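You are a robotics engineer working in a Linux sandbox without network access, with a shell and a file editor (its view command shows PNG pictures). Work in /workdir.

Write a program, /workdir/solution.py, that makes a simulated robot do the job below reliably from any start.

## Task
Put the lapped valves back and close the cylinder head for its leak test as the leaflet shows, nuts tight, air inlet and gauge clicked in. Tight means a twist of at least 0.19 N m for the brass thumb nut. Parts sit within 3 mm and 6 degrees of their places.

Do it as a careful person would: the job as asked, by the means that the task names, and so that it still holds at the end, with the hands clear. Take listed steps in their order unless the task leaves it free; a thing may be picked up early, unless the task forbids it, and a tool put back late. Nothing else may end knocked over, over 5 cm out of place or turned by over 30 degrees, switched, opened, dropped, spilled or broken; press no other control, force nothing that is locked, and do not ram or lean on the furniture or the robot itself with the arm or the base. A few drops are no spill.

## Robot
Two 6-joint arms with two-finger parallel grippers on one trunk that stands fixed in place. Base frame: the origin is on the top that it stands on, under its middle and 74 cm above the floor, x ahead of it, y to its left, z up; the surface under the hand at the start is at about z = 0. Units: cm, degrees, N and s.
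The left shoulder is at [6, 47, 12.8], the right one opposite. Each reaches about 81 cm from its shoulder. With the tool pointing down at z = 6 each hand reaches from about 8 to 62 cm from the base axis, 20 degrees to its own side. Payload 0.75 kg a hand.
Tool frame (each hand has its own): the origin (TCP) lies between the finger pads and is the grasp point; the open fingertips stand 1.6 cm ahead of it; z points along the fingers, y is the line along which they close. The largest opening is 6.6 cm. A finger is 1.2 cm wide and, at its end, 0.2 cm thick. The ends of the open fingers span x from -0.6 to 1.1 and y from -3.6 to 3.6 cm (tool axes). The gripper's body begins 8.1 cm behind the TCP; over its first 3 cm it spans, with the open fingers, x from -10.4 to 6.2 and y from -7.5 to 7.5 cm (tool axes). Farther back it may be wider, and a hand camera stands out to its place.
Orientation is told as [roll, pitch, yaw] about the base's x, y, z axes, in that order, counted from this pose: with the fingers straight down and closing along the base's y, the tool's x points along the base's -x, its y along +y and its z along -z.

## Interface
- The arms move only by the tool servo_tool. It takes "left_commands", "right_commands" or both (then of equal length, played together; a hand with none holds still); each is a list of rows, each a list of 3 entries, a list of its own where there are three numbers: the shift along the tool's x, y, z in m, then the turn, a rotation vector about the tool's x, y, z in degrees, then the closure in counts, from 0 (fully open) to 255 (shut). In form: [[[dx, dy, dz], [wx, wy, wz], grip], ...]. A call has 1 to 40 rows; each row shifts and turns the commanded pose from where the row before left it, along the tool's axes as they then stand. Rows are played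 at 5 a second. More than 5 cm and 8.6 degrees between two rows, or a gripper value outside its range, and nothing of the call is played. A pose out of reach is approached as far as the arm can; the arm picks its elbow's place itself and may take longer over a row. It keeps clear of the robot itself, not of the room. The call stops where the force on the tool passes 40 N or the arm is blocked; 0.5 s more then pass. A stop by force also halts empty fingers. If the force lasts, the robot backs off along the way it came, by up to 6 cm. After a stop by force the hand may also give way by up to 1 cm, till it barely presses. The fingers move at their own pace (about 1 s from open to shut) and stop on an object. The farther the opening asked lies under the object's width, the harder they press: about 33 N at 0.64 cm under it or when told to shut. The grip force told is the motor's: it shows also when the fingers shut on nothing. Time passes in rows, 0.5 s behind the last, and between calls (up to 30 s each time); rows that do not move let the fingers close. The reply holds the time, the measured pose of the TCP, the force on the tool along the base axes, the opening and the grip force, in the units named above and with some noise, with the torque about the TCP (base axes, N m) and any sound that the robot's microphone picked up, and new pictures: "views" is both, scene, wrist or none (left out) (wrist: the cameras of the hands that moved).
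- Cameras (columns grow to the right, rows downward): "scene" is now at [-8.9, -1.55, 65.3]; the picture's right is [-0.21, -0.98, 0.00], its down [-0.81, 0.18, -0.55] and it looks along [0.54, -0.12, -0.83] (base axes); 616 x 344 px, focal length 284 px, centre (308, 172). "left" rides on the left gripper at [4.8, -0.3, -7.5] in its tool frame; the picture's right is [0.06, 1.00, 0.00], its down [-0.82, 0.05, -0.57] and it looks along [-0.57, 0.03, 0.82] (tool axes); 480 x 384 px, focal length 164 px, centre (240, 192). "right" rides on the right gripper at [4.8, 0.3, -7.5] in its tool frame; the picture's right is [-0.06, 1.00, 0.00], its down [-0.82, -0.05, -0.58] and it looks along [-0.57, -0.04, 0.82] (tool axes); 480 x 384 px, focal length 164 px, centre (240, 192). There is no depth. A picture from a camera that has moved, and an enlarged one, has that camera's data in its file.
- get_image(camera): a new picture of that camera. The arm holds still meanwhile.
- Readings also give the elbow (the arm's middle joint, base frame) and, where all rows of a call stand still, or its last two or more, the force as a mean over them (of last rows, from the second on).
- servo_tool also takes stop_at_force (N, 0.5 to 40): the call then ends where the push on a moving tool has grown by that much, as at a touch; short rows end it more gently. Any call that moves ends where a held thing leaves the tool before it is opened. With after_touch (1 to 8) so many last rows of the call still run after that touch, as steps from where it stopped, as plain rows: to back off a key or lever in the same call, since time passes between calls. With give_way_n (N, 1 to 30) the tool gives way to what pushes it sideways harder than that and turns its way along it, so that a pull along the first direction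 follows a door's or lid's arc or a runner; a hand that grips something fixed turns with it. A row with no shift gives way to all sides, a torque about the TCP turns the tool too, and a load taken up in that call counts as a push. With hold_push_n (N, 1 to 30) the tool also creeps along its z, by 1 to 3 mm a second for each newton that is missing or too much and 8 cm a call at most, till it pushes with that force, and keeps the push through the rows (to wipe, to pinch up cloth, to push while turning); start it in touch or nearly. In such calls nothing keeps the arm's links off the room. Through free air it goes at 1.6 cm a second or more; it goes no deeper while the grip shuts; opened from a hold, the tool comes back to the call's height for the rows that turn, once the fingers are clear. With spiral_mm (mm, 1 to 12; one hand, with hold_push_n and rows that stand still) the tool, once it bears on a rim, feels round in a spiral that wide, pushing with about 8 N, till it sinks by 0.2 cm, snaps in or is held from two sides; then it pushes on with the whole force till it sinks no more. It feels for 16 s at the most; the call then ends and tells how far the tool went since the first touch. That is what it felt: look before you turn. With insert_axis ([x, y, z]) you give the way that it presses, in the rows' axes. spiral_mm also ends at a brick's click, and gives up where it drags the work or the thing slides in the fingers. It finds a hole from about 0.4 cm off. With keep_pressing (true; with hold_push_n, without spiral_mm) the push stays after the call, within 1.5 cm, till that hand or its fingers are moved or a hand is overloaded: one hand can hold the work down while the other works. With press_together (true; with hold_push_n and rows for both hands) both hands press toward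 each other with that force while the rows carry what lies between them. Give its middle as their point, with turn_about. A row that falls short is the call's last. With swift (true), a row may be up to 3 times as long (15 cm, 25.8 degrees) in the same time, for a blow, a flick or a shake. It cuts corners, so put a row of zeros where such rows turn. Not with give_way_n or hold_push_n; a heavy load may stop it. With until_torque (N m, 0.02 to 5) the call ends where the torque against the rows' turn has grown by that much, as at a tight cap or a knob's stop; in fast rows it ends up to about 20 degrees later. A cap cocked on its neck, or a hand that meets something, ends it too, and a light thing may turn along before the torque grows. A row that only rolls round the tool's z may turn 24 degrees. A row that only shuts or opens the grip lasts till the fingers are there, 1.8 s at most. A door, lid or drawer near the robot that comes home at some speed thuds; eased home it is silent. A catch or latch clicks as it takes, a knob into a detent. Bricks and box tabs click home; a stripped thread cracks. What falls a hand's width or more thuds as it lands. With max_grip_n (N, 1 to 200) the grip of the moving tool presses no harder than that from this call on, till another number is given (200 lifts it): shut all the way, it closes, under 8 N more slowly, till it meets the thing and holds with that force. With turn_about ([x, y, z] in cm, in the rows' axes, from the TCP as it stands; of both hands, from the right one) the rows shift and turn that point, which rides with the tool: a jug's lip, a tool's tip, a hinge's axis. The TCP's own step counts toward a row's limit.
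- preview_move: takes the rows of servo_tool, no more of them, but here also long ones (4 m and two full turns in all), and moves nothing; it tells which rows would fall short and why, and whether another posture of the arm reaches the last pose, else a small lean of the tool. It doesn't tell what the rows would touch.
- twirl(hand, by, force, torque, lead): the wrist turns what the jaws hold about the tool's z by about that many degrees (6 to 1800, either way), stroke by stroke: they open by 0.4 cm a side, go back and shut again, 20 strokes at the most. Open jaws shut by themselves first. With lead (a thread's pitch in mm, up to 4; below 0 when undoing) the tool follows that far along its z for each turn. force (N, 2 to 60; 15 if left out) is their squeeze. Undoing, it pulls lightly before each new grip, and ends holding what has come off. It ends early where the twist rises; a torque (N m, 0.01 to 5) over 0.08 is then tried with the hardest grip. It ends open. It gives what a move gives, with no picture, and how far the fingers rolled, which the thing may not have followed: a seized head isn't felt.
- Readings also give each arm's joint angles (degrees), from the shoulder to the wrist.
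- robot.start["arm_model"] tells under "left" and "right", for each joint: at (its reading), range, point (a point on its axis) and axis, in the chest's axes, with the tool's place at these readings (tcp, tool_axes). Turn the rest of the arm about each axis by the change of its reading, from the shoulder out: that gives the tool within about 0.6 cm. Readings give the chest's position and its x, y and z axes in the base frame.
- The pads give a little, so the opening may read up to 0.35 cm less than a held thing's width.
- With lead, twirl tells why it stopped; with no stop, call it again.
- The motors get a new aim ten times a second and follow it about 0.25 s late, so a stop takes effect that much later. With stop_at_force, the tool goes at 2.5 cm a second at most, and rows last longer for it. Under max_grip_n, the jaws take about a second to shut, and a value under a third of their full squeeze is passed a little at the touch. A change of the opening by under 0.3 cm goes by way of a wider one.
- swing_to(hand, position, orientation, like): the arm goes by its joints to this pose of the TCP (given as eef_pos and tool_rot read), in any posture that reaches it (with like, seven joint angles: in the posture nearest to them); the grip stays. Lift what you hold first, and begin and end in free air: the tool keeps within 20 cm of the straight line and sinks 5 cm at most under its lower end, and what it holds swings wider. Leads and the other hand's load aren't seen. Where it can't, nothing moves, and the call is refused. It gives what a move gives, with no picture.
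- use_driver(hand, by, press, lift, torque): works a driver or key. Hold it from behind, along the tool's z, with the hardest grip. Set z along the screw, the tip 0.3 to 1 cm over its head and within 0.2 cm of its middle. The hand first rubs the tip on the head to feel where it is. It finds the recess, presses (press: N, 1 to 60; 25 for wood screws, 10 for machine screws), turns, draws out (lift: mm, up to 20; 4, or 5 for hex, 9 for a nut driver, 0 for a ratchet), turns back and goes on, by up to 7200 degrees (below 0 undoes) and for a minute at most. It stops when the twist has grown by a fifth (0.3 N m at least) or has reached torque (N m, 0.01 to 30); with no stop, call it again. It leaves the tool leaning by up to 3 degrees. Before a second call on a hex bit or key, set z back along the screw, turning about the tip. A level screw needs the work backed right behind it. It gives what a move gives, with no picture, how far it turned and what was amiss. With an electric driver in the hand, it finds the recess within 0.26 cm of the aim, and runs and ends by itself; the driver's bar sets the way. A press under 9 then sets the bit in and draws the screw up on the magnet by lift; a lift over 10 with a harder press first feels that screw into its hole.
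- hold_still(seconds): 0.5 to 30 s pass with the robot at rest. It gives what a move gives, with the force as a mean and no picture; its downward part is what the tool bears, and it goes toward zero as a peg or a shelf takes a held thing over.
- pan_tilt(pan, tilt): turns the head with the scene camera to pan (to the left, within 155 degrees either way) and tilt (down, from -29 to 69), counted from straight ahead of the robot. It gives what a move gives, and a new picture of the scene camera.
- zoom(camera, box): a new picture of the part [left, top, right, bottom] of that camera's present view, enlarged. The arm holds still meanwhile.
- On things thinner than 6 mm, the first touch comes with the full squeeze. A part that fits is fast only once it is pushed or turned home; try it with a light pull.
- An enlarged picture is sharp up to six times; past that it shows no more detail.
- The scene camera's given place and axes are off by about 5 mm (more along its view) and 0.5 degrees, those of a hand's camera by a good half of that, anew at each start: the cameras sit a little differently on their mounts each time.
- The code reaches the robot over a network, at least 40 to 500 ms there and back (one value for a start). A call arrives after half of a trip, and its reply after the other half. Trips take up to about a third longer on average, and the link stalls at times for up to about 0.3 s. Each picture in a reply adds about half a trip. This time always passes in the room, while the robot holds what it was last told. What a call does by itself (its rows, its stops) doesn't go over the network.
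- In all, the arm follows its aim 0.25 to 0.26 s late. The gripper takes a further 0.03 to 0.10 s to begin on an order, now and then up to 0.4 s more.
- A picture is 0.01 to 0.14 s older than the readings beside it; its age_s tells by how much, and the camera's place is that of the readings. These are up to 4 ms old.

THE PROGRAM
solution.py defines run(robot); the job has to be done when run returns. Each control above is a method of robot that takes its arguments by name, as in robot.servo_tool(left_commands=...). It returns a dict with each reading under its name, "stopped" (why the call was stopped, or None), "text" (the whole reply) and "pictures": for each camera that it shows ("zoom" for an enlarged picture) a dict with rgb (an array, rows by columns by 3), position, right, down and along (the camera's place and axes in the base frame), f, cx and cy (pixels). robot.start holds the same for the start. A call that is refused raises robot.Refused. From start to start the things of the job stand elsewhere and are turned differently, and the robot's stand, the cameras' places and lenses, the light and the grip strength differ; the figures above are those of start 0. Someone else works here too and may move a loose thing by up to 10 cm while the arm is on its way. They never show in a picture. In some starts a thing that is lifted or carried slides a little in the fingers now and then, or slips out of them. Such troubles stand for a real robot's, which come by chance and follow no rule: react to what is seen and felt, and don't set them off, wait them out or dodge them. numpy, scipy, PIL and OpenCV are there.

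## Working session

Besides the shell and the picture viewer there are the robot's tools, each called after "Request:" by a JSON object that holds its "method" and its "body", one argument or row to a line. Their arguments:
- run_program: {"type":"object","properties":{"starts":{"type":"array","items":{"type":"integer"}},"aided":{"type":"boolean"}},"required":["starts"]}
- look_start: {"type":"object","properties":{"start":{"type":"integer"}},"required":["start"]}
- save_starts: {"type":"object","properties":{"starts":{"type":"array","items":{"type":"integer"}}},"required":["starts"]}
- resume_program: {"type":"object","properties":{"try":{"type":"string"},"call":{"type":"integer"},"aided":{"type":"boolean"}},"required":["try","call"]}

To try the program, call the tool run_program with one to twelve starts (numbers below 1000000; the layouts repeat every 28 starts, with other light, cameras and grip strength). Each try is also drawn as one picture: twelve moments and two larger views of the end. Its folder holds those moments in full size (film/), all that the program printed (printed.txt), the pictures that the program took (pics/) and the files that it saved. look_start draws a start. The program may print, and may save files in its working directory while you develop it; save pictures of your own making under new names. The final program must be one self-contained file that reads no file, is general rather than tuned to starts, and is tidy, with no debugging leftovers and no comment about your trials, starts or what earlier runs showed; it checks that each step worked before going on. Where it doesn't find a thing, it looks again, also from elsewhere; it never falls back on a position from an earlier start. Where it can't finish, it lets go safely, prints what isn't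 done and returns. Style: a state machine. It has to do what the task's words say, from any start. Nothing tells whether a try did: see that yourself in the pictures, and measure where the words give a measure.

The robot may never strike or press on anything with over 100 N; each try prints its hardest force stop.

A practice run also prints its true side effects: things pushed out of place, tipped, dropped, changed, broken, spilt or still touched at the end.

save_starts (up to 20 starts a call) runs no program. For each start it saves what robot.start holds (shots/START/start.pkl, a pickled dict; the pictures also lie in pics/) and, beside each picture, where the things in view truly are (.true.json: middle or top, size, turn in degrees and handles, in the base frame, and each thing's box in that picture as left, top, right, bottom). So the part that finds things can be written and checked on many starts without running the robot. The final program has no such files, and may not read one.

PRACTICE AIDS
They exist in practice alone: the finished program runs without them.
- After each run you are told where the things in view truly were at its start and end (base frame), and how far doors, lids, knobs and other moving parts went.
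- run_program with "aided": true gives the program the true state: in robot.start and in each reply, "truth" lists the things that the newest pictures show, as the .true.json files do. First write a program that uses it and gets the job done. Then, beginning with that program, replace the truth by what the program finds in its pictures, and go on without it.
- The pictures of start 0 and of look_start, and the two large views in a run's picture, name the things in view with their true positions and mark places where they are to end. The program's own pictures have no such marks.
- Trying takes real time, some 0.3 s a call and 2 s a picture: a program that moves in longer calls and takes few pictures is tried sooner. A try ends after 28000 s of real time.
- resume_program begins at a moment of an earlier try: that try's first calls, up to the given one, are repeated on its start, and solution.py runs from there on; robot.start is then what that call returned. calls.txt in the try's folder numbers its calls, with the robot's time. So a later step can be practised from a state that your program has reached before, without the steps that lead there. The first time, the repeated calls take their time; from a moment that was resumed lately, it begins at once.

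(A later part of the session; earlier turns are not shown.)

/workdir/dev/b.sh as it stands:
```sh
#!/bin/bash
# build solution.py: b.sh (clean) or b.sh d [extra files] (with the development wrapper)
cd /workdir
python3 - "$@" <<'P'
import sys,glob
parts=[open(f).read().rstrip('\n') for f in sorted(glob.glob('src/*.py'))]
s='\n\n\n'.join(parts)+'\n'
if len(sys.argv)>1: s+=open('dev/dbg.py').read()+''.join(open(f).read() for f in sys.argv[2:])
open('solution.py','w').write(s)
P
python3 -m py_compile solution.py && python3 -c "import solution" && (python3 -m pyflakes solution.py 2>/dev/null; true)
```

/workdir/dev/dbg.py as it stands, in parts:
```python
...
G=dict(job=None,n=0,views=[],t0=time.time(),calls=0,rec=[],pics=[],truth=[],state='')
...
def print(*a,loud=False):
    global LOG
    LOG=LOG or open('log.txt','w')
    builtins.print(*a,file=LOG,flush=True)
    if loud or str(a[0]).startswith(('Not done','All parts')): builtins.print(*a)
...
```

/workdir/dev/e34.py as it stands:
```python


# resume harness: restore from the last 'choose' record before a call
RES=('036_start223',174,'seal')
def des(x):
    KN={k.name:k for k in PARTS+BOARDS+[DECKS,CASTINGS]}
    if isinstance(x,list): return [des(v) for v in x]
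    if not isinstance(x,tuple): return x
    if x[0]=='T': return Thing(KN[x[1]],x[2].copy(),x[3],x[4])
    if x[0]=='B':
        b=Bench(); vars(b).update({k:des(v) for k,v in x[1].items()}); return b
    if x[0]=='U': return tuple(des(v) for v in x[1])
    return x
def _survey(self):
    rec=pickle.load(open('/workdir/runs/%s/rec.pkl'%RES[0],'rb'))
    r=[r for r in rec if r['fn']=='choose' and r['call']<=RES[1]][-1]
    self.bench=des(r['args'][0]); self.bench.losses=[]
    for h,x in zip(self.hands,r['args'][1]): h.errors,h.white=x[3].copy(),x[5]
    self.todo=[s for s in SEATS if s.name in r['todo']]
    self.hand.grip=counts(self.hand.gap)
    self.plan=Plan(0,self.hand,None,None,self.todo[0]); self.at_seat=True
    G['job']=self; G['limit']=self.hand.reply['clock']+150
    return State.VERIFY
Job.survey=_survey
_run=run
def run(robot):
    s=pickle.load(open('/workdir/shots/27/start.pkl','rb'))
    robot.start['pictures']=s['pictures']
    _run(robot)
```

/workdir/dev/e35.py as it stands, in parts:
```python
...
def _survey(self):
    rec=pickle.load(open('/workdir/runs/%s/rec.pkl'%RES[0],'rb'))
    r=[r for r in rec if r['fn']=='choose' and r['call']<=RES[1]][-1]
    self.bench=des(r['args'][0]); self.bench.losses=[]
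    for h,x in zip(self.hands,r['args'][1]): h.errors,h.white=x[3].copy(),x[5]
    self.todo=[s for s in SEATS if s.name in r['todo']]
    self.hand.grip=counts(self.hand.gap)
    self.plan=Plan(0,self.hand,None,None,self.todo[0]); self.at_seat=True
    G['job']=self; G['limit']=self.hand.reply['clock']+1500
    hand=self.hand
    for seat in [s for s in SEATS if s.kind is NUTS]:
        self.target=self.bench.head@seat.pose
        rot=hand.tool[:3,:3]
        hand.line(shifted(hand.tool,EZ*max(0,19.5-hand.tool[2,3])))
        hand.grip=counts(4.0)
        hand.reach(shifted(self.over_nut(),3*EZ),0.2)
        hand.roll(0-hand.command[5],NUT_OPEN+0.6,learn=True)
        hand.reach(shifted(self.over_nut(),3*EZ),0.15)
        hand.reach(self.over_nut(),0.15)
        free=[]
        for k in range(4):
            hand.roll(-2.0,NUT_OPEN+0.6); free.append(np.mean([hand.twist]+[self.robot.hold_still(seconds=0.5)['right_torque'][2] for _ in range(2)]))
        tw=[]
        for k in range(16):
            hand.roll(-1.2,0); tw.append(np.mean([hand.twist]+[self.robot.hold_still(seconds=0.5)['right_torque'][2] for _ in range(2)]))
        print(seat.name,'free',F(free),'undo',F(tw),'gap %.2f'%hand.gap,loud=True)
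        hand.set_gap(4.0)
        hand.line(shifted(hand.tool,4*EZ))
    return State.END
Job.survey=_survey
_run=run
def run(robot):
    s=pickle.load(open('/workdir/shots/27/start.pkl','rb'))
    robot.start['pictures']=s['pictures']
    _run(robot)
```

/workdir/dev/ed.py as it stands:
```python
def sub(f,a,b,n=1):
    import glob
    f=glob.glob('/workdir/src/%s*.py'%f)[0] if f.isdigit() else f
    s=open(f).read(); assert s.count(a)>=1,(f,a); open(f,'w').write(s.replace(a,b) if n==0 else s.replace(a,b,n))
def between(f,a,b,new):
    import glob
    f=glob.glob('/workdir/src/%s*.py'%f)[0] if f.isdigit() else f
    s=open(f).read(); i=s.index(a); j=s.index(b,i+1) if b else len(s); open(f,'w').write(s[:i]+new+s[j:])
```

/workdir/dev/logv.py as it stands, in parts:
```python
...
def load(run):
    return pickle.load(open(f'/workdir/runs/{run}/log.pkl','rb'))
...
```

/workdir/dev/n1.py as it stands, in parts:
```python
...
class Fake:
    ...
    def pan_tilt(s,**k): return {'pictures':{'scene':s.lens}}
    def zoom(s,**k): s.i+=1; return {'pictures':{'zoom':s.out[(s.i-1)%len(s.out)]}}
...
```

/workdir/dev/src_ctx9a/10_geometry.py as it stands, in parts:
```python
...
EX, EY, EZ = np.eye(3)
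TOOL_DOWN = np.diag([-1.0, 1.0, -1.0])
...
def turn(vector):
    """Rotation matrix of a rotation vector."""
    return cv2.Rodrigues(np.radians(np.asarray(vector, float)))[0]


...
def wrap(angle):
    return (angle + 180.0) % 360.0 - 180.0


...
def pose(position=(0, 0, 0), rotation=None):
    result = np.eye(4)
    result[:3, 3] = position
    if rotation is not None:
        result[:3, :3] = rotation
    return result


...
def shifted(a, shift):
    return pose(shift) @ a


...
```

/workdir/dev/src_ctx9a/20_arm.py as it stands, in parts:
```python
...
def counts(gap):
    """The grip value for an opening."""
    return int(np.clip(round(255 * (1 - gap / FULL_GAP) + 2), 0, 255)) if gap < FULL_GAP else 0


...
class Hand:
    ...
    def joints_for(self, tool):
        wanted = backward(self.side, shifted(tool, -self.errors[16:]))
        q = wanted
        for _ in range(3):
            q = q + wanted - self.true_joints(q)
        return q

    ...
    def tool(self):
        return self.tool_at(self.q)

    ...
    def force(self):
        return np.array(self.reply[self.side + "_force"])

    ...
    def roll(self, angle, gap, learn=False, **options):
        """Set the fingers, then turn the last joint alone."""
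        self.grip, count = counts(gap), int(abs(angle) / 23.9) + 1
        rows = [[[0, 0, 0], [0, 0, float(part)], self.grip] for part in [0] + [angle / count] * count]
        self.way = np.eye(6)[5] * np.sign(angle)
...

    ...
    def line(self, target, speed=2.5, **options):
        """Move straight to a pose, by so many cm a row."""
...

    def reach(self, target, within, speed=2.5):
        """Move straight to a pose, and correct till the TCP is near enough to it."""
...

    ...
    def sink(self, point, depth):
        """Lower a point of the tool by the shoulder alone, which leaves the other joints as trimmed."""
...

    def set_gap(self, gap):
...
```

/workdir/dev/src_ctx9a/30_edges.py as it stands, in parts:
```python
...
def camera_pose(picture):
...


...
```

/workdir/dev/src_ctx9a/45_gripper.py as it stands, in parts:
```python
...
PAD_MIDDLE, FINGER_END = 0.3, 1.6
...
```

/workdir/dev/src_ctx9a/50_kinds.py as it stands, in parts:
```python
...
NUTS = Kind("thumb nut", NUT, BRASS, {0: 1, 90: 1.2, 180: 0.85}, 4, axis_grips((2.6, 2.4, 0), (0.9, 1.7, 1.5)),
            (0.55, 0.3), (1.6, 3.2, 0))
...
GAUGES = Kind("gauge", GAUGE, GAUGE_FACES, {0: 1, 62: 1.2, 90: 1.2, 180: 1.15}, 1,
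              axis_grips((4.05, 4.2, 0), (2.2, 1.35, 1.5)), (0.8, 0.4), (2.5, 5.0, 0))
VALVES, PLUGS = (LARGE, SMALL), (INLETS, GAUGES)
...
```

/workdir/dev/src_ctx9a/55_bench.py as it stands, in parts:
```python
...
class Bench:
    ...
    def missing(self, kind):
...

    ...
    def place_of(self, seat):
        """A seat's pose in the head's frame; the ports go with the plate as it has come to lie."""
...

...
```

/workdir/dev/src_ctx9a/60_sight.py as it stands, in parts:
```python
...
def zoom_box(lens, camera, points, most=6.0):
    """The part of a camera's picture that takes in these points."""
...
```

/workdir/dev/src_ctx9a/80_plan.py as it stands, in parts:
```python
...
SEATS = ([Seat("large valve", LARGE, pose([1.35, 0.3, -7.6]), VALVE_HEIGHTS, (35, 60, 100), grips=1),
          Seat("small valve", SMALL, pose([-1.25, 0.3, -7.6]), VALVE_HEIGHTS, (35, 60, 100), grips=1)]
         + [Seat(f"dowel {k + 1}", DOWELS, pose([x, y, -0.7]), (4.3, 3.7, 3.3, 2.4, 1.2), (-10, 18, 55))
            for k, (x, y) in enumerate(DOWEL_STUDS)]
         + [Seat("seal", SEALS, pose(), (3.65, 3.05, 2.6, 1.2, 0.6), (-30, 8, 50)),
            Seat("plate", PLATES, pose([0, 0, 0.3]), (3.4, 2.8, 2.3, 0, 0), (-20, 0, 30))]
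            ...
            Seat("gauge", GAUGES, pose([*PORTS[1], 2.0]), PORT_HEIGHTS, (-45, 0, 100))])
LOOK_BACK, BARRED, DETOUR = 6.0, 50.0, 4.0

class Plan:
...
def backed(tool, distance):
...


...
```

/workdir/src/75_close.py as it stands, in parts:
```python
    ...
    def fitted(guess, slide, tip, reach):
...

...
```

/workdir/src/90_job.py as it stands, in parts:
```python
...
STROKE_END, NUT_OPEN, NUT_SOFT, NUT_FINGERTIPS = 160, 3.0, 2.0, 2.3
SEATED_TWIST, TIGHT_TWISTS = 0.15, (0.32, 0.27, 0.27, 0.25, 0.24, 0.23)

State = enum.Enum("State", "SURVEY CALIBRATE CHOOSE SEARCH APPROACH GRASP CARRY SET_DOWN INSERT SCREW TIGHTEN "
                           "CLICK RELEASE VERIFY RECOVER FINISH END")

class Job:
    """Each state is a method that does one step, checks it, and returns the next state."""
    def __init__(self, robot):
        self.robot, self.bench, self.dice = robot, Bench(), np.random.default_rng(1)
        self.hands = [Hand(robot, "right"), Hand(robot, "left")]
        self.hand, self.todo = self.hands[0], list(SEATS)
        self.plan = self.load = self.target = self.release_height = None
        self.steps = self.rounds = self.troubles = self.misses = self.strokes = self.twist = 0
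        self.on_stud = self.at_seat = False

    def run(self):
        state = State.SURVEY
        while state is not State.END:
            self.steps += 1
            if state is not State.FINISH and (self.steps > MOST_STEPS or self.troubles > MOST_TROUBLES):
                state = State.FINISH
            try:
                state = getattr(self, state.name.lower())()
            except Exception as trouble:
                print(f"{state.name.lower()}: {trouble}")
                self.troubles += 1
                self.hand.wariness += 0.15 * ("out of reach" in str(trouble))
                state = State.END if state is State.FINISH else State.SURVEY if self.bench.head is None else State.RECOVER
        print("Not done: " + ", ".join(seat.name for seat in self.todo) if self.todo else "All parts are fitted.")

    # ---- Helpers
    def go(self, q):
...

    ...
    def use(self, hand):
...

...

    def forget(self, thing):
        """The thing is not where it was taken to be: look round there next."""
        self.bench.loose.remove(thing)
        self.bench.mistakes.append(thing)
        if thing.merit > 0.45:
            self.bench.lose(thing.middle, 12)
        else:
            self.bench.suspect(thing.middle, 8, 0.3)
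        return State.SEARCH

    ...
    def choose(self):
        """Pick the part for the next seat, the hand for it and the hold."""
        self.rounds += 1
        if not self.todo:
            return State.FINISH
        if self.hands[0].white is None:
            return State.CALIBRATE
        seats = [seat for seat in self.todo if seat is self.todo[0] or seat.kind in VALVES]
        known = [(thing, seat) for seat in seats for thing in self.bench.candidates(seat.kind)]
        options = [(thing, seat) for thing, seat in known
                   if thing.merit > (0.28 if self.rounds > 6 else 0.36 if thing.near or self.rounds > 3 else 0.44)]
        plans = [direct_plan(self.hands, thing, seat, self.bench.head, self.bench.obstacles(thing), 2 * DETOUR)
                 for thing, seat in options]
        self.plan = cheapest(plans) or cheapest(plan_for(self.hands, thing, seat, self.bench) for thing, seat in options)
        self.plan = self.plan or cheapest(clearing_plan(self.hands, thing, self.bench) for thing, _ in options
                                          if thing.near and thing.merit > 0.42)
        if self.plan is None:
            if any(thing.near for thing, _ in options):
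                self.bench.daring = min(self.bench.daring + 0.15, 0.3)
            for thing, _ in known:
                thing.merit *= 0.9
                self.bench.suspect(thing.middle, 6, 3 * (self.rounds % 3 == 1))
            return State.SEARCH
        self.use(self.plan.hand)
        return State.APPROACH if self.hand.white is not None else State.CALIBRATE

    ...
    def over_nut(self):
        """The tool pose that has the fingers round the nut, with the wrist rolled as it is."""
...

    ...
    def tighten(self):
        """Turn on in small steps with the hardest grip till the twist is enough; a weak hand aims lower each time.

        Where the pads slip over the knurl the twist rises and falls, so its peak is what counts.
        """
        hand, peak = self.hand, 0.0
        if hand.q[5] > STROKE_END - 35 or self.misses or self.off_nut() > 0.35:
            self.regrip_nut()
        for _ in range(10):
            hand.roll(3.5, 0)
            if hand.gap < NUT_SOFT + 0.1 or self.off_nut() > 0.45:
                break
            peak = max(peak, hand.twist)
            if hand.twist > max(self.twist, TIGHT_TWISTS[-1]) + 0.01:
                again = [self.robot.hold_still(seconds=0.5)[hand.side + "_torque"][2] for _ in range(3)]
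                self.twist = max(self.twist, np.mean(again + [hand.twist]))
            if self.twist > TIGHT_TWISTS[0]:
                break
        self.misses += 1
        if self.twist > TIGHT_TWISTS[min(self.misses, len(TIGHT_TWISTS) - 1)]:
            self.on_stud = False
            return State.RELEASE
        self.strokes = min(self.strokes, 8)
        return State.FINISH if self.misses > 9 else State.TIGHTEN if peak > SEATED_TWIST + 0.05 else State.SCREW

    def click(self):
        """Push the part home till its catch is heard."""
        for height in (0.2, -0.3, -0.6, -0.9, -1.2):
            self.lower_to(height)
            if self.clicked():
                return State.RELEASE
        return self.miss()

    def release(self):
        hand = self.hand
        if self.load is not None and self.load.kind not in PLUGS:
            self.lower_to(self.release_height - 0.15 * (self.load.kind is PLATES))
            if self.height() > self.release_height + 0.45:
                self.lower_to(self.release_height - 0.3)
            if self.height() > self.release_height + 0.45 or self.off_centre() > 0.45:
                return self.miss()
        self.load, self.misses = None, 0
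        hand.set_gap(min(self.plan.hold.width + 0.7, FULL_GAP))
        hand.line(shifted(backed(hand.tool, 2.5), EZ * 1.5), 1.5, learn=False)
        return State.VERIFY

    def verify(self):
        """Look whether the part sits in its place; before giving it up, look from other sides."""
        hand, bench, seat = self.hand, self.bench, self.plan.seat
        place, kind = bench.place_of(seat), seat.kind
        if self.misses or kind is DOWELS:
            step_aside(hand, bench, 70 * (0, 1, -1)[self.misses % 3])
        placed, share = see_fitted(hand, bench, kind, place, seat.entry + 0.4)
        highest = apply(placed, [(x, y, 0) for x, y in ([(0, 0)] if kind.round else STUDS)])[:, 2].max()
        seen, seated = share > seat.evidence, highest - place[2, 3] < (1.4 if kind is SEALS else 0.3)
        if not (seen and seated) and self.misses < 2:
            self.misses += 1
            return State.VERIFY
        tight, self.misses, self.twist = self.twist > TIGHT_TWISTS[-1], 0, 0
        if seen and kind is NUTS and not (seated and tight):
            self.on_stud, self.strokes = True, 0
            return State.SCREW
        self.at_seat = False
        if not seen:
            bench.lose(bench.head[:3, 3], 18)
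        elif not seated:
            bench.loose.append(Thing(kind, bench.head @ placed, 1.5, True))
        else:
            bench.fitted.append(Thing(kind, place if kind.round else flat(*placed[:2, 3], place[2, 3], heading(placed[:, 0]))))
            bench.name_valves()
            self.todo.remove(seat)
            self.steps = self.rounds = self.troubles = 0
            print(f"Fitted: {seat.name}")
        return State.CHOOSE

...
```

```bash
cd /workdir; awk '/^TIGHTEN/{p=1;printf "\nT:"} /^RELEASE|^SCREW/{p=0} p&&/roll/{printf " %s@%s",$10,$4} p&&/still/{printf ",%s",$2} /^Fitted: thumb/{printf "\n%s",$0}' runs/039_start231/log.txt; echo; python3 - <<'E'
import json,glob
f=glob.glob('/workdir/shots/0/pics/*scene*.true.json')[0]
d=json.load(open(f)); t=d['things'] if isinstance(d,dict) else d
print([x for x in t if 'nut' in x['name']][0]); print(d.keys() if isinstance(d,dict) else '')
E
```

```text
T: 0.31@18.5,0.25,0.21,0.25 0.28@21.9,0.29,0.22,0.20 0.35@25.4,0.28,0.27,0.27 0.31@29.2,0.24,0.20,0.23 0.25@32.8 0.23@36.3 0.23@40.2 0.12@44.3 0.12@47.6 0.27@50.5
Fitted: thumb nut 1
T: 0.31@-16.6,0.28,0.22,0.21 0.39@-13.6,0.34,0.29,0.21 0.34@-9.7,0.31,0.31,0.24 0.34@-6.1,0.28,0.24,0.24 0.26@-2.4 0.23@1.5 0.22@4.8 0.17@9.0 0.18@12.4 0.20@15.6
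Fitted: thumb nut 2
T: 0.32@21.9,0.29,0.21,0.24 0.30@25.2,0.29,0.23,0.25 0.28@29.2,0.24,0.24,0.21 0.25@32.8 0.21@36.8 0.19@40.1 0.16@43.7 0.28@46.9,0.24,0.22,0.20 0.30@49.7,0.27,0.25,0.24 0.41@53.0,0.37,0.36,0.28
Fitted: thumb nut 3
T: 0.30@29.2,0.25,0.23,0.19 0.30@32.5,0.29,0.20,0.21 0.32@36.2,0.30,0.26,0.19 0.09@40.6 0.23@43.7 0.19@47.3 0.21@50.8
T: 0.15@-157.6 0.19@-154.8 0.27@-151.6 0.32@-148.4,0.27,0.23,0.19 0.31@-144.5,0.33,0.27,0.27 0.32@-140.7,0.28,0.24,0.25 0.26@-137.4 0.21@-133.3 0.17@-129.8 0.16@-126.0
Fitted: thumb nut 4
{'name': 'brass thumb nut', 'centre': [7.1, -30.8, 1.6], 'size': [2.4, 2.4, 3.2], 'yaw': -78.0, 'tilt': 0, 'foot_top_z': [0.0, 3.2], 'box': [416, 242, 429, 255]}
dict_keys(['time_s', 'things'])
```

```bash
cd /workdir && python3 - <<'E'
s=open('/workdir/dev/e35.py').read()
i=s.index("    hand=self.hand\n"); j=s.index("    return State.END\n")
s=s[:i]+'''    hand=self.hand
    nuts=[s for s in SEATS if s.kind is NUTS]
    def yaw():
        self.robot.zoom(camera='right',box=[100,100,380,324])
        c=[x for x in G['truth'] if x['name'].endswith('thumb nut') and np.linalg.norm(np.array(x['centre'][:2])-self.target[:2,3])<2.5]
        return c[0]['yaw'] if c else float('nan')
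    def visit(seat,step,count):
        self.target=self.bench.head@seat.pose
        hand.line(shifted(hand.tool,EZ*max(0,19.5-hand.tool[2,3])))
        hand.grip=counts(4.0)
        hand.reach(shifted(self.over_nut(),3*EZ),0.2)
        hand.roll(-20*np.sign(step)-hand.command[5],NUT_OPEN+0.6,learn=True)
        hand.reach(shifted(self.over_nut(),3*EZ),0.15)
        hand.roll(4*np.sign(step),NUT_OPEN+0.6)
        hand.reach(self.over_nut(),0.15)
        y0,q0=yaw(),hand.q[5]; out=[]
        for k in range(count):
            hand.roll(step,0); out.append('%.0f/%.0f:%.2f'%(hand.q[5]-q0,wrap(y0-yaw()),hand.twist))
        hand.set_gap(4.0)
        print(seat.name,'yaw0',y0,' '.join(out),'end %.0f'%wrap(y0-yaw()),loud=True)
        hand.line(shifted(hand.tool,4*EZ))
    for seat in nuts[:2]: visit(seat,2.5,16)
    for seat in nuts[::-1]: visit(seat,-2.0,18)
    visit(nuts[0],2.5,26)
'''+s[j:]
open('/workdir/dev/e36.py','w').write(s)
E
dev/b.sh d dev/e36.py
```

```text
(no output)
```

Request:
{"method": "resume_program", "body": {
  "try": "039_start231",
  "call": 487,
  "aided": true
}}

```text
start 231: the program ran to its end; ended at 1028 s after 339 calls; force stops 0; side effects: none; picture: runs/041_start231/film.png
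truly, at the start (base frame, cm): large lapped valve middle [31.0, 8.3, 0.7], turned 170.0 degrees; small lapped valve middle [40.9, -8.5, 0.6], turned 120.0 degrees; red rubber seal middle [40.9, 7.4, 1.4], turned -90.0 degrees; blue test plate middle [43.6, -30.2, 1.4], turned 171.0 degrees; brass thumb nut middle [16.2, -18.1, 1.6], turned 92.0 degrees; brass thumb nut middle [15.2, -27.6, 1.6], turned 72.0 degrees; brass thumb nut middle [45.4, -44.8, 1.6], turned 99.0 degrees; brass thumb nut middle [13.2, -1.9, 1.6], turned -53.0 degrees; yellow air inlet middle [41.7, -14.7, 2.2], turned 147.0 degrees; pressure gauge middle [26.6, -25.4, 1.8], turned -18.0 degrees; orange indicator bulb middle [30.5, 22.0, 2.9], turned -90.0 degrees; clear stop bulb middle [25.0, 22.0, 3.1], turned -90.0 degrees; valve block middle [24.2, 8.2, 1.6], turned -94.0 degrees; push rivet middle [36.2, 22.0, 1.7], turned -90.0 degrees; orange indicator bulb middle [30.5, 27.0, 2.9], turned -90.0 degrees; seal rest middle [40.7, 6.4, 0.6], turned -90.0 degrees
truly, at the end (base frame, cm): red rubber seal middle [28.6, -14.0, 10.4], turned -91.0 degrees; blue test plate middle [28.6, -13.9, 11.9], turned -90.0 degrees; brass thumb nut middle [25.6, -11.7, 13.3], turned 151.0 degrees; brass thumb nut middle [31.6, -17.8, 13.3], turned 169.0 degrees; brass thumb nut middle [31.6, -11.9, 13.3], turned 114.0 degrees; brass thumb nut middle [25.6, -18.1, 13.3], turned -103.0 degrees; yellow air inlet middle [41.7, -14.7, 2.2], turned 147.0 degrees; pressure gauge middle [26.6, -25.4, 1.8], turned -18.0 degrees; nut board middle [27.3, -34.6, 0.9], turned -90.0 degrees; valve block middle [24.2, 8.3, 1.6], turned -94.0 degrees; seal rest middle [40.6, 6.4, 0.6], turned -90.0 degrees;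 new blue roller middle [23.3, -48.6, 1.6], turned 180.0 degrees; white roller middle [32.3, -48.6, 1.6], turned 180.0 degrees; leak test leaflet middle [62.1, -15.7, 13.3], turned -93.0 degrees; worn brown roller middle [41.3, -48.6, 1.6], turned 180.0 degrees; new blue roller middle [23.3, -53.0, 1.6], turned 180.0 degrees
thumb nut 1 yaw0 -100.0 1/0:0.10 3/0:0.13 6/0:0.20 8/0:0.28 10/1:0.32 12/2:0.31 15/3:0.32 18/3:0.28 20/3:0.27 23/3:0.22 26/3:0.19 28/4:0.21 31/4:0.20 34/4:0.14 36/4:0.09 39/4:0.17 end 4
thumb nut 2 yaw0 112.0 1/0:0.21 3/0:0.30 5/0:0.34 7/1:0.37 11/1:0.33 13/1:0.32 16/1:0.25 18/2:0.22 21/2:0.23 24/2:0.16 26/2:0.16 29/2:0.16 32/2:0.19 34/2:0.23 36/2:0.26 38/2:0.36 end 2
thumb nut 4 yaw0 155.0 -1/0:-0.23 -3/-1:-0.24 -4/-1:-0.24 -7/-1:-0.20 -9/-1:-0.16 -11/-2:-0.20 -13/-2:-0.13 -16/-2:-0.10 -17/-2:-0.12 -19/-2:-0.19 -21/-2:-0.24 -22/-2:-0.28 -24/-3:-0.35 -26/-5:-0.31 -29/-7:-0.27 -31/-9:-0.21 -33/-12:-0.19 -35/-14:-0.15 end -14
thumb nut 3 yaw0 116.0 0/0:-0.20 -1/-1:-0.33 -3/-3:-0.39 -6/-5:-0.33 -8/-7:-0.26 -10/-9:-0.22 -12/-11:-0.18 -14/-13:-0.17 -17/-16:-0.11 -19/-18:-0.09 -21/-20:-0.09 -23/-22:-0.08 -25/-24:-0.10 -27/-26:-0.09 -29/-28:-0.10 -31/-31:-0.09 -33/-32:-0.10 -35/-34:-0.07 end -35
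thumb nut 2 yaw0 110.0 -0/0:-0.30 -2/0:-0.28 -4/0:-0.37 -6/-1:-0.37 -8/-1:-0.30 -10/-1:-0.29 -12/-2:-0.29 -14/-2:-0.23 -16/-2:-0.28 -19/-2:-0.17 -21/-2:-0.16 -23/-2:-0.17 -26/-3:-0.05 -27/-3:-0.14 -29/-3:-0.11 -30/-3:-0.26 -32/-3:-0.24 -34/-3:-0.27 end -4
thumb nut 1 yaw0 -104.0 0/0:-0.21 -2/-1:-0.31 -4/-1:-0.26 -6/-1:-0.24 -8/-1:-0.25 -10/-2:-0.19 -12/-2:-0.21 -15/-2:-0.17 -16/-2:-0.16 -19/-2:-0.07 -21/-2:-0.12 -22/-2:-0.19 -24/-3:-0.28 -26/-3:-0.30 -27/-3:-0.38 -29/-5:-0.31 -32/-7:-0.30 -34/-10:-0.23 end -10
thumb nut 1 yaw0 -94.0 1/0:0.22 3/1:0.31 6/3:0.37 8/4:0.34 10/5:0.40 13/6:0.34 15/6:0.36 18/7:0.33 21/7:0.30 23/7:0.25 26/7:0.21 29/7:0.20 31/7:0.17 34/7:0.12 36/7:0.19 38/7:0.24 40/8:0.34 42/8:0.38 45/8:0.35 48/8:0.29 51/9:0.30 53/9:0.27 56/9:0.27 58/9:0.19 61/9:0.16 64/9:0.16 end 9
Not done: air inlet, gauge
```

```bash
cd /workdir && python3 - <<'E'
s=open('/workdir/dev/e36.py').read()
s=s.replace("def visit(seat,step,count):","def visit(seat,step,count,until=99):")
s=s.replace('''        for k in range(count):
            hand.roll(step,0); out.append('%.0f/%.0f:%.2f'%(hand.q[5]-q0,wrap(y0-yaw()),hand.twist))
''','''        last=y0
        for k in range(count):
            hand.roll(step,0); y=yaw()
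            if abs(wrap(y-last))>=0.5*abs(step): out.append('%.0f:%.2f'%(y,hand.twist))
            elif y!=last: out.append('(%.0f:%.2f)'%(y,hand.twist))
            last=y
            if abs(wrap(y-y0))>until: break
''')
i=s.index("    for seat in nuts[:2]"); j=s.index("    return State.END\n")
s=s[:i]+'''    visit(nuts[0],-2.0,40,28)
    visit(nuts[0],2.0,30)
    for seat in nuts[1:]: visit(seat,-3.0,40,40)
    visit(nuts[0],-2.0,50,40)
    visit(nuts[0],2.0,36)
'''+s[j:]
open('/workdir/dev/e37.py','w').write(s)
E
dev/b.sh d dev/e37.py
```

```text
(no output)
```

Request:
{"method": "resume_program", "body": {
  "try": "039_start231",
  "call": 487,
  "aided": true
}}

```text
start 231: the program ran to its end; ended at 1075 s after 428 calls; force stops 0; side effects: none; picture: runs/042_start231/film.png
truly, at the start (base frame, cm): large lapped valve middle [31.0, 8.3, 0.7], turned 170.0 degrees; small lapped valve middle [40.9, -8.5, 0.6], turned 120.0 degrees; red rubber seal middle [40.9, 7.4, 1.4], turned -90.0 degrees; blue test plate middle [43.6, -30.2, 1.4], turned 171.0 degrees; brass thumb nut middle [16.2, -18.1, 1.6], turned 92.0 degrees; brass thumb nut middle [15.2, -27.6, 1.6], turned 72.0 degrees; brass thumb nut middle [45.4, -44.8, 1.6], turned 99.0 degrees; brass thumb nut middle [13.2, -1.9, 1.6], turned -53.0 degrees; yellow air inlet middle [41.7, -14.7, 2.2], turned 147.0 degrees; pressure gauge middle [26.6, -25.4, 1.8], turned -18.0 degrees; orange indicator bulb middle [30.5, 22.0, 2.9], turned -90.0 degrees; clear stop bulb middle [25.0, 22.0, 3.1], turned -90.0 degrees; valve block middle [24.2, 8.2, 1.6], turned -94.0 degrees; push rivet middle [36.2, 22.0, 1.7], turned -90.0 degrees; orange indicator bulb middle [30.5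, 27.0, 2.9], turned -90.0 degrees; seal rest middle [40.7, 6.4, 0.6], turned -90.0 degrees
truly, at the end (base frame, cm): red rubber seal middle [28.6, -14.0, 10.4], turned -91.0 degrees; blue test plate middle [28.6, -13.9, 11.9], turned -90.0 degrees; brass thumb nut middle [25.6, -11.7, 13.3], turned 157.0 degrees; brass thumb nut middle [31.6, -17.8, 13.3], turned -162.0 degrees; brass thumb nut middle [31.6, -11.9, 13.3], turned 154.0 degrees; brass thumb nut middle [25.6, -18.1, 13.3], turned -100.0 degrees; yellow air inlet middle [41.7, -14.7, 2.2], turned 147.0 degrees; pressure gauge middle [26.6, -25.4, 1.8], turned -18.0 degrees; nut board middle [27.3, -34.6, 0.9], turned -90.0 degrees; valve block middle [24.2, 8.3, 1.6], turned -94.0 degrees; seal rest middle [40.6, 6.4, 0.6], turned -90.0 degrees; new blue roller middle [23.3, -48.6, 1.6], turned 180.0 degrees; white roller middle [32.3, -48.6, 1.6], turned 180.0 degrees; leak test leaflet middle [62.1, -15.7, 13.3], turned -93.0 degrees; new blue roller middle [23.3, -53.0, 1.6], turned 180.0 degrees; white roller middle [32.3, -53.0, 1.6], turned 180.0 degrees
thumb nut 1 yaw0 -100.0 -97:-0.17 -95:-0.17 -93:-0.17 -91:-0.05 -89:-0.07 -86:-0.11 -84:-0.02 -82:-0.09 -81:-0.07 -78:-0.09 -76:-0.06 -74:-0.06 -72:-0.06 -70:-0.09 end -30
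thumb nut 1 yaw0 -70.0 -72:0.11 -74:0.06 -76:0.11 -78:0.11 -80:0.06 -82:0.06 -84:0.10 -86:0.09 -88:0.13 -89:0.18 -90:0.10 -91:0.17 -92:0.18 -94:0.14 -95:0.22 -96:0.22 -98:0.26 -99:0.26 -100:0.28 -102:0.30 -103:0.29 -104:0.28 end 34
thumb nut 2 yaw0 112.0 114:-0.24 117:-0.19 120:-0.14 123:-0.10 127:-0.05 130:-0.06 133:-0.05 136:-0.03 139:-0.04 142:-0.01 145:-0.03 148:-0.03 151:0.00 154:-0.03 end -42
thumb nut 3 yaw0 116.0 (117:-0.27) (118:-0.21) (119:-0.34) 122:-0.30 125:-0.23 129:-0.20 132:-0.16 135:-0.14 138:-0.11 142:-0.03 145:-0.05 148:-0.04 151:-0.09 154:-0.02 157:-0.05 end -41
thumb nut 4 yaw0 155.0 (156:-0.26) (157:-0.31) 161:-0.33 164:-0.23 167:-0.20 170:-0.19 174:-0.16 177:-0.14 -180:-0.07 -177:-0.06 -174:-0.06 -171:-0.06 -168:-0.07 -165:-0.06 -162:-0.09 end -43
thumb nut 1 yaw0 -104.0 -103:-0.25 -102:-0.16 -101:-0.33 -99:-0.39 -97:-0.33 -94:-0.30 -92:-0.25 -90:-0.22 -88:-0.20 -86:-0.15 -84:-0.15 -82:-0.16 -79:-0.08 -78:-0.10 -75:-0.05 -73:-0.08 -71:-0.10 -69:-0.03 -67:-0.05 -65:-0.06 -63:-0.01 end -42
thumb nut 1 yaw0 -62.0 -64:0.10 -66:0.07 -68:0.12 -70:0.08 -72:0.12 -74:0.16 -76:0.10 -78:0.16 -80:0.20 -82:0.21 -84:0.17 -86:0.19 -87:0.17 -89:0.18 -91:0.22 -93:0.28 -94:0.25 -95:0.28 -96:0.31 -97:0.29 -98:0.32 -99:0.24 -100:0.21 end 38
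Not done: air inlet, gauge
```

```bash
cd /workdir && cd dev && python3 - <<'E'
from ed import *
sub('80','''LOOK_BACK, BARRED''','''STEPS = SEATS[:6] + 3 * SEATS[6:10] + SEATS[10:]
LOOK_BACK, BARRED''')
sub('90','''SCREW TIGHTEN "
                           "CLICK RELEASE''','''SCREW TIGHTEN "
                           "GO_ROUND CLICK RELEASE''')
sub('90','self.hands[0], list(SEATS)','self.hands[0], list(STEPS)')
sub('90','''        print("Not done: " + ", ".join(seat.name for seat in self.todo) if self.todo else "All parts are fitted.")
''','''        left = [seat.name for seat in SEATS if seat in self.todo]
        print("Not done: " + ", ".join(left) if left else "All parts are fitted.")
''')
sub('90','''    def forget(self, thing):''','''    def going_round(self):
        """Whether all nuts are on and one of them is next."""
        return self.todo[0].kind is NUTS and not self.bench.missing(NUTS)

    def tick_off(self):
        self.todo.remove(self.plan.seat)
        self.steps = self.rounds = self.troubles = 0

    def forget(self, thing):''')
sub('90','''        seats = [seat for seat in self.todo if seat is self.todo[0] or seat.kind in VALVES]
''','''        if self.going_round():
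            return State.GO_ROUND
        seats = self.todo[:1] + [seat for seat in self.todo[1:] if seat.kind in VALVES]
''')
sub('90','''        for _ in range(10):
            hand.roll(3.5, 0)''','''        for _ in range(12):
            hand.roll(3.5, 0)''')
sub('90','STROKE_END - 35','STROKE_END - 42')
sub('90','''    def click(self):''','''    def go_round(self):
        """Tightening one nut eases the others, so take hold of each in turn again."""
        self.use(self.hands[0])
        hand, self.plan.seat = self.hand, self.todo[0]
        self.target, hand.grip = self.bench.head @ self.plan.seat.pose, counts(NUT_OPEN + 0.6)
        self.go(np.r_[hand.joints_for(shifted(self.over_nut(), 3 * EZ))[:5], min(hand.q[5], 100)])
        hand.reach(shifted(self.over_nut(), 1.6 * EZ), 0.2)
        hand.reach(self.over_nut(), 0.2)
        self.on_stud, self.strokes, self.twist = True, 8, 0
        return State.TIGHTEN

    def click(self):''')
sub('90','''        hand.line(shifted(backed(hand.tool, 2.5), EZ * 1.5), 1.5, learn=False)
        return State.VERIFY
''','''        hand.line(shifted(backed(hand.tool, 2.5), EZ * 1.5), 1.5, learn=False)
        if not self.going_round():
            return State.VERIFY
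        if self.twist > TIGHT_TWISTS[-1]:
            self.tick_off()
        return State.CHOOSE
''')
sub('90','''            self.todo.remove(seat)
            self.steps = self.rounds = self.troubles = 0
''','''            self.tick_off()
''')
E
cd /workdir && python3 - <<'E'
s=open('/workdir/dev/e37.py').read()
# harness: restore, go round, then test
i=s.index("    self.todo=["); j=s.index("    hand=self.hand\n")
s=s[:i]+'''    self.todo=STEPS[10:]
    self.hand.grip=counts(self.hand.gap)
    class H: width=2.4
    self.plan=Plan(0,self.hand,None,H,self.todo[0])
    G['job']=self; G['limit']=self.hand.reply['clock']+1500
    return State.CHOOSE
_choose=Job.choose
def _test(self):
    self.robot.zoom(camera='right',box=[0,0,480,384])
    print('yaws',[(round(x['centre'][0]),round(x['centre'][1]),x['yaw']) for x in sorted(G['truth'],key=lambda x:x.get('centre',[0])[:2]) if x['name'].endswith('thumb nut')],'last twist %.2f'%self.twist,loud=True)
    if self.going_round(): return _choose(self)
'''+s[j:]
i=s.index("    visit(nuts[0],-2.0,40,28)"); j=s.index("    return State.END\n")
s=s[:i]+'''    visit(nuts[0],-2.0,50,26)
'''+s[j:]
s=s.replace("Job.survey=_survey","Job.survey=_survey; Job.choose=_test")
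open('/workdir/dev/e38.py','w').write(s)
E
dev/b.sh d dev/e38.py
```

```text
(no output)
```

Request:
{"method": "resume_program", "body": {
  "try": "039_start231",
  "call": 487,
  "aided": true
}}

```text
start 231: the program ran to its end; ended at 1075 s after 279 calls; force stops 0; side effects: none; picture: runs/043_start231/film.png
truly, at the start (base frame, cm): large lapped valve middle [31.0, 8.3, 0.7], turned 170.0 degrees; small lapped valve middle [40.9, -8.5, 0.6], turned 120.0 degrees; red rubber seal middle [40.9, 7.4, 1.4], turned -90.0 degrees; blue test plate middle [43.6, -30.2, 1.4], turned 171.0 degrees; brass thumb nut middle [16.2, -18.1, 1.6], turned 92.0 degrees; brass thumb nut middle [15.2, -27.6, 1.6], turned 72.0 degrees; brass thumb nut middle [45.4, -44.8, 1.6], turned 99.0 degrees; brass thumb nut middle [13.2, -1.9, 1.6], turned -53.0 degrees; yellow air inlet middle [41.7, -14.7, 2.2], turned 147.0 degrees; pressure gauge middle [26.6, -25.4, 1.8], turned -18.0 degrees; orange indicator bulb middle [30.5, 22.0, 2.9], turned -90.0 degrees; clear stop bulb middle [25.0, 22.0, 3.1], turned -90.0 degrees; valve block middle [24.2, 8.2, 1.6], turned -94.0 degrees; push rivet middle [36.2, 22.0, 1.7], turned -90.0 degrees; orange indicator bulb middle [30.5, 27.0, 2.9], turned -90.0 degrees; seal rest middle [40.7, 6.4, 0.6], turned -90.0 degrees
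truly, at the end (base frame, cm): red rubber seal middle [28.6, -14.0, 10.3], turned -91.0 degrees; blue test plate middle [28.6, -13.9, 11.9], turned -90.0 degrees; brass thumb nut middle [25.6, -11.7, 13.3], turned 114.0 degrees; brass thumb nut middle [31.6, -17.8, 13.3], turned 151.0 degrees; brass thumb nut middle [31.6, -11.9, 13.3], turned 107.0 degrees; brass thumb nut middle [25.6, -18.1, 13.3], turned -79.0 degrees; yellow air inlet middle [41.7, -14.7, 2.2], turned 147.0 degrees; pressure gauge middle [26.6, -25.4, 1.8], turned -18.0 degrees; nut board middle [27.3, -34.6, 0.9], turned -90.0 degrees; valve block middle [24.2, 8.3, 1.6], turned -94.0 degrees; seal rest middle [40.6, 6.4, 0.6], turned -90.0 degrees; new blue roller middle [23.3, -48.6, 1.6], turned 180.0 degrees; white roller middle [32.3, -48.6, 1.6], turned 180.0 degrees; leak test leaflet middle [62.1, -15.7, 13.3], turned -93.0 degrees; new blue roller middle [23.3, -53.0, 1.6], turned 180.0 degrees; white roller middle [32.3, -53.0, 1.6], turned 180.0 degrees
yaws [(26, -18, -100.0), (26, -12, 116.0), (32, -18, 155.0), (32, -12, 112.0)] last twist 0.00
yaws [(26, -18, -105.0), (26, -12, 116.0), (32, -18, 155.0), (32, -12, 112.0)] last twist 0.31
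yaws [(26, -18, -105.0), (26, -12, 116.0), (32, -18, 155.0), (32, -12, 109.0)] last twist 0.32
yaws [(26, -18, -105.0), (26, -12, 115.0), (32, -18, 155.0), (32, -12, 109.0)] last twist 0.32
yaws [(26, -18, -105.0), (26, -12, 115.0), (32, -18, 152.0), (32, -12, 109.0)] last twist 0.36
yaws [(26, -18, -107.0), (26, -12, 116.0), (32, -18, 152.0), (32, -12, 109.0)] last twist 0.29
yaws [(26, -18, -107.0), (26, -12, 116.0), (32, -18, 152.0), (32, -12, 107.0)] last twist 0.32
yaws [(26, -18, -107.0), (26, -12, 114.0), (32, -18, 152.0), (32, -12, 107.0)] last twist 0.31
yaws [(26, -18, -107.0), (26, -12, 114.0), (32, -18, 151.0), (32, -12, 107.0)] last twist 0.31
thumb nut 1 yaw0 -107.0 -106:-0.20 -105:-0.26 -102:-0.32 -101:-0.31 -98:-0.27 -95:-0.16 -93:-0.11 -91:-0.13 -89:-0.13 -87:-0.07 -85:-0.03 -83:-0.05 -81:0.00 -79:0.00 end -28
Not done: air inlet, gauge
```

```bash
cd /workdir && cp -r src dev/src_ctx9b && ls runs/039_start224/ runs/039_start224/film | grep -v "^d[0-9]" | tr '\n' ' '; ls v | head -50 | tr '\n' ' '
```

```text
runs/039_start224/: calls.txt film film.png log.txt pics printed.txt rec.pkl solution.py  runs/039_start224/film: 00_0s.png 01_47s.png 02_88s.png 03_121s.png 04_165s.png 05_206s.png 06_274s.png 07_344s.png 08_424s.png 09_528s.png 10_656s.png 11_791s.png a.png b.png s0.png s10.png s20.png 
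```

View /workdir/runs/039_start224/film.png

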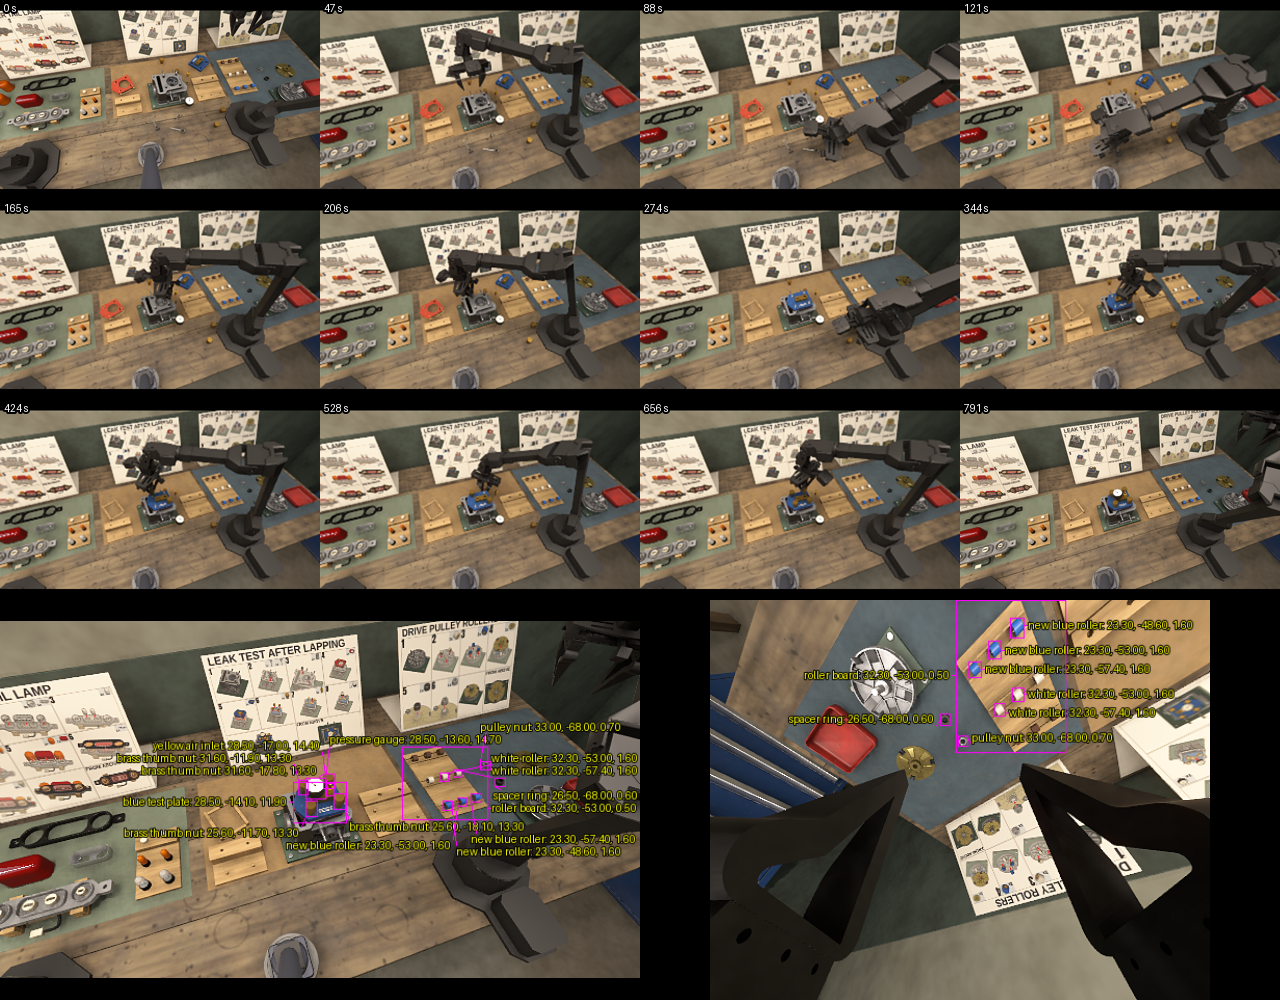

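```bash
cd /workdir && tail -4 runs/039_start231/calls.txt && grep -n "CHOOSE" runs/039_start231/log.txt | tail -1 && python3 - <<'E'
s=open('/workdir/dev/e34.py').read()
s=s.replace("RES=('036_start223',174,'seal')","RES=('039_start231',536,'')")
i=s.index("    self.todo=["); j=s.index("Job.survey=_survey")
s=s[:i]+'''    G['job']=self; G['limit']=1e9; hand=self.hand; bench=self.bench
    lens=self.robot.pan_tilt(pan=-11.0,tilt=36.0)['pictures']['scene']; cam=camera_pose(lens)
    for k,(y0,y1) in enumerate([(-32,0)]):
        pts=np.array([[55,y0,0],[55,y1,0],[63,y0,27],[63,y1,27]],float)
        b=zoom_box(lens,cam,pts); w,h=(b[2]-b[0])/2,(b[3]-b[1])/2
        t=[[self.robot.zoom(camera='scene',box=[b[0]+i*w,b[1]+j*h,b[0]+(i+1)*w,b[1]+(j+1)*h])['pictures']['zoom']['rgb'] for i in (0,1)] for j in (0,1)]
        cv2.imwrite('leaf.png',np.vstack([np.hstack(r) for r in t])[...,::-1])
    for seat in SEATS[:9:-1]:
        self.target=bench.head@bench.place_of(seat)
        z,width=(4.05,4.2) if seat.kind is GAUGES else (3.9,0.74)
        tool=pose(self.target[:3,3]+EZ*(z+FINGER_END-0.7),turn(EZ*90)@TOOL_DOWN)@pose([-0.3,0,0])
        hand.grip=counts(width+1.4)
        self.go(hand.joints_for(shifted(tool,4*EZ)))
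        hand.reach(shifted(tool,1.6*EZ),0.2); hand.reach(tool,0.2); hand.set_gap(0)
        out=[]; z0=hand.tool[2,3]
        for k in range(9):
            hand.sink(np.zeros(3),-0.15); self.robot.zoom(camera='right',box=[100,100,380,324])
            tz=[x['centre'][2] for x in G['truth'] if x['name'].endswith(seat.name)]
            out.append('%.2f/%.0fN/%s'%(hand.tool[2,3]-z0,hand.force[2],tz))
        print(seat.name,'gap %.2f'%hand.gap,' '.join(out),hand.heard,loud=True)
        hand.line(tool); hand.set_gap(width+1.4); hand.line(shifted(hand.tool,4*EZ))
    return State.END
'''+s[j:]
open('/workdir/dev/e39.py','w').write(s)
E
dev/b.sh d dev/e39.py
```

```text
533 880.8 s servo_tool
534 880.9 s zoom
535 882.2 s servo_tool
536 886.8 s servo_tool
445:CHOOSE t=881 c=534 real=953
```

Request:
{"method": "resume_program", "body": {
  "try": "039_start231",
  "call": 536,
  "aided": true
}}

```text
start 231: the program ran to its end; ended at 923 s after 57 calls; force stops 0; side effects: none; picture: runs/044_start231/film.png
truly, at the start (base frame, cm): large lapped valve middle [31.0, 8.3, 0.7], turned 170.0 degrees; small lapped valve middle [40.9, -8.5, 0.6], turned 120.0 degrees; red rubber seal middle [40.9, 7.4, 1.4], turned -90.0 degrees; blue test plate middle [43.6, -30.2, 1.4], turned 171.0 degrees; brass thumb nut middle [16.2, -18.1, 1.6], turned 92.0 degrees; brass thumb nut middle [15.2, -27.6, 1.6], turned 72.0 degrees; brass thumb nut middle [45.4, -44.8, 1.6], turned 99.0 degrees; brass thumb nut middle [13.2, -1.9, 1.6], turned -53.0 degrees; yellow air inlet middle [41.7, -14.7, 2.2], turned 147.0 degrees; pressure gauge middle [26.6, -25.4, 1.8], turned -18.0 degrees; orange indicator bulb middle [30.5, 22.0, 2.9], turned -90.0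 degrees; clear stop bulb middle [25.0, 22.0, 3.1], turned -90.0 degrees; valve block middle [24.2, 8.2, 1.6], turned -94.0 degrees; push rivet middle [36.2, 22.0, 1.7], turned -90.0 degrees; orange indicator bulb middle [30.5, 27.0, 2.9], turned -90.0 degrees; seal rest middle [40.7, 6.4, 0.6], turned -90.0 degrees
truly, at the end (base frame, cm): red rubber seal middle [28.6, -14.0, 10.3], turned -91.0 degrees; blue test plate middle [28.6, -13.9, 11.9], turned -90.0 degrees; brass thumb nut middle [25.6, -11.7, 13.3], turned 116.0 degrees; brass thumb nut middle [31.6, -17.8, 13.3], turned 155.0 degrees; brass thumb nut middle [31.6, -11.9, 13.3], turned 112.0 degrees; brass thumb nut middle [25.6, -18.1, 13.3], turned -100.0 degrees; yellow air inlet middle [28.6, -16.8, 14.5], turned 162.0 degrees; pressure gauge middle [28.6, -13.5, 14.8], turned 144.0 degrees; nut board middle [27.3, -34.6, 0.9], turned -90.0 degrees; valve block middle [24.2, 8.3, 1.6], turned -94.0 degrees; seal rest middle [40.6, 6.4, 0.6], turned -90.0 degrees; leak test leaflet middle [62.1, -15.7, 13.3], turned -93.0 degrees; white roller middle [32.3, -48.6, 1.6], turned 180.0 degrees; new blue roller middle [23.3, -48.6, 1.6], turned 180.0 degrees; worn brown roller middle [41.3, -48.6, 1.6], turned 180.0 degrees; long reflector middle [36.5, 39.4, 1.0], turned -90.0 degrees
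gauge gap 4.05 0.01/1N/[14.7] 0.01/-2N/[14.7] 0.01/-6N/[14.7] 0.01/-3N/[14.7] 0.40/-5N/[15.1] 0.54/-4N/[15.2] 0.72/-4N/[15.4] 0.82/-5N/[15.5] 1.06/-3N/[15.8]  pop
air inlet gap 0.62 0.00/-0N/[14.4] 0.00/-0N/[14.4] 0.00/-8N/[14.4] 0.00/-8N/[14.4] 0.01/-6N/[14.4] 0.48/-1N/[15.0] 0.88/1N/[15.2] 0.92/-0N/[15.3] 1.03/-2N/[15.4]  pop pop
Not done: large valve, small valve, dowel 1, dowel 2, seal, plate, thumb nut 1, thumb nut 2, thumb nut 3, thumb nut 4, air inlet, gauge
```

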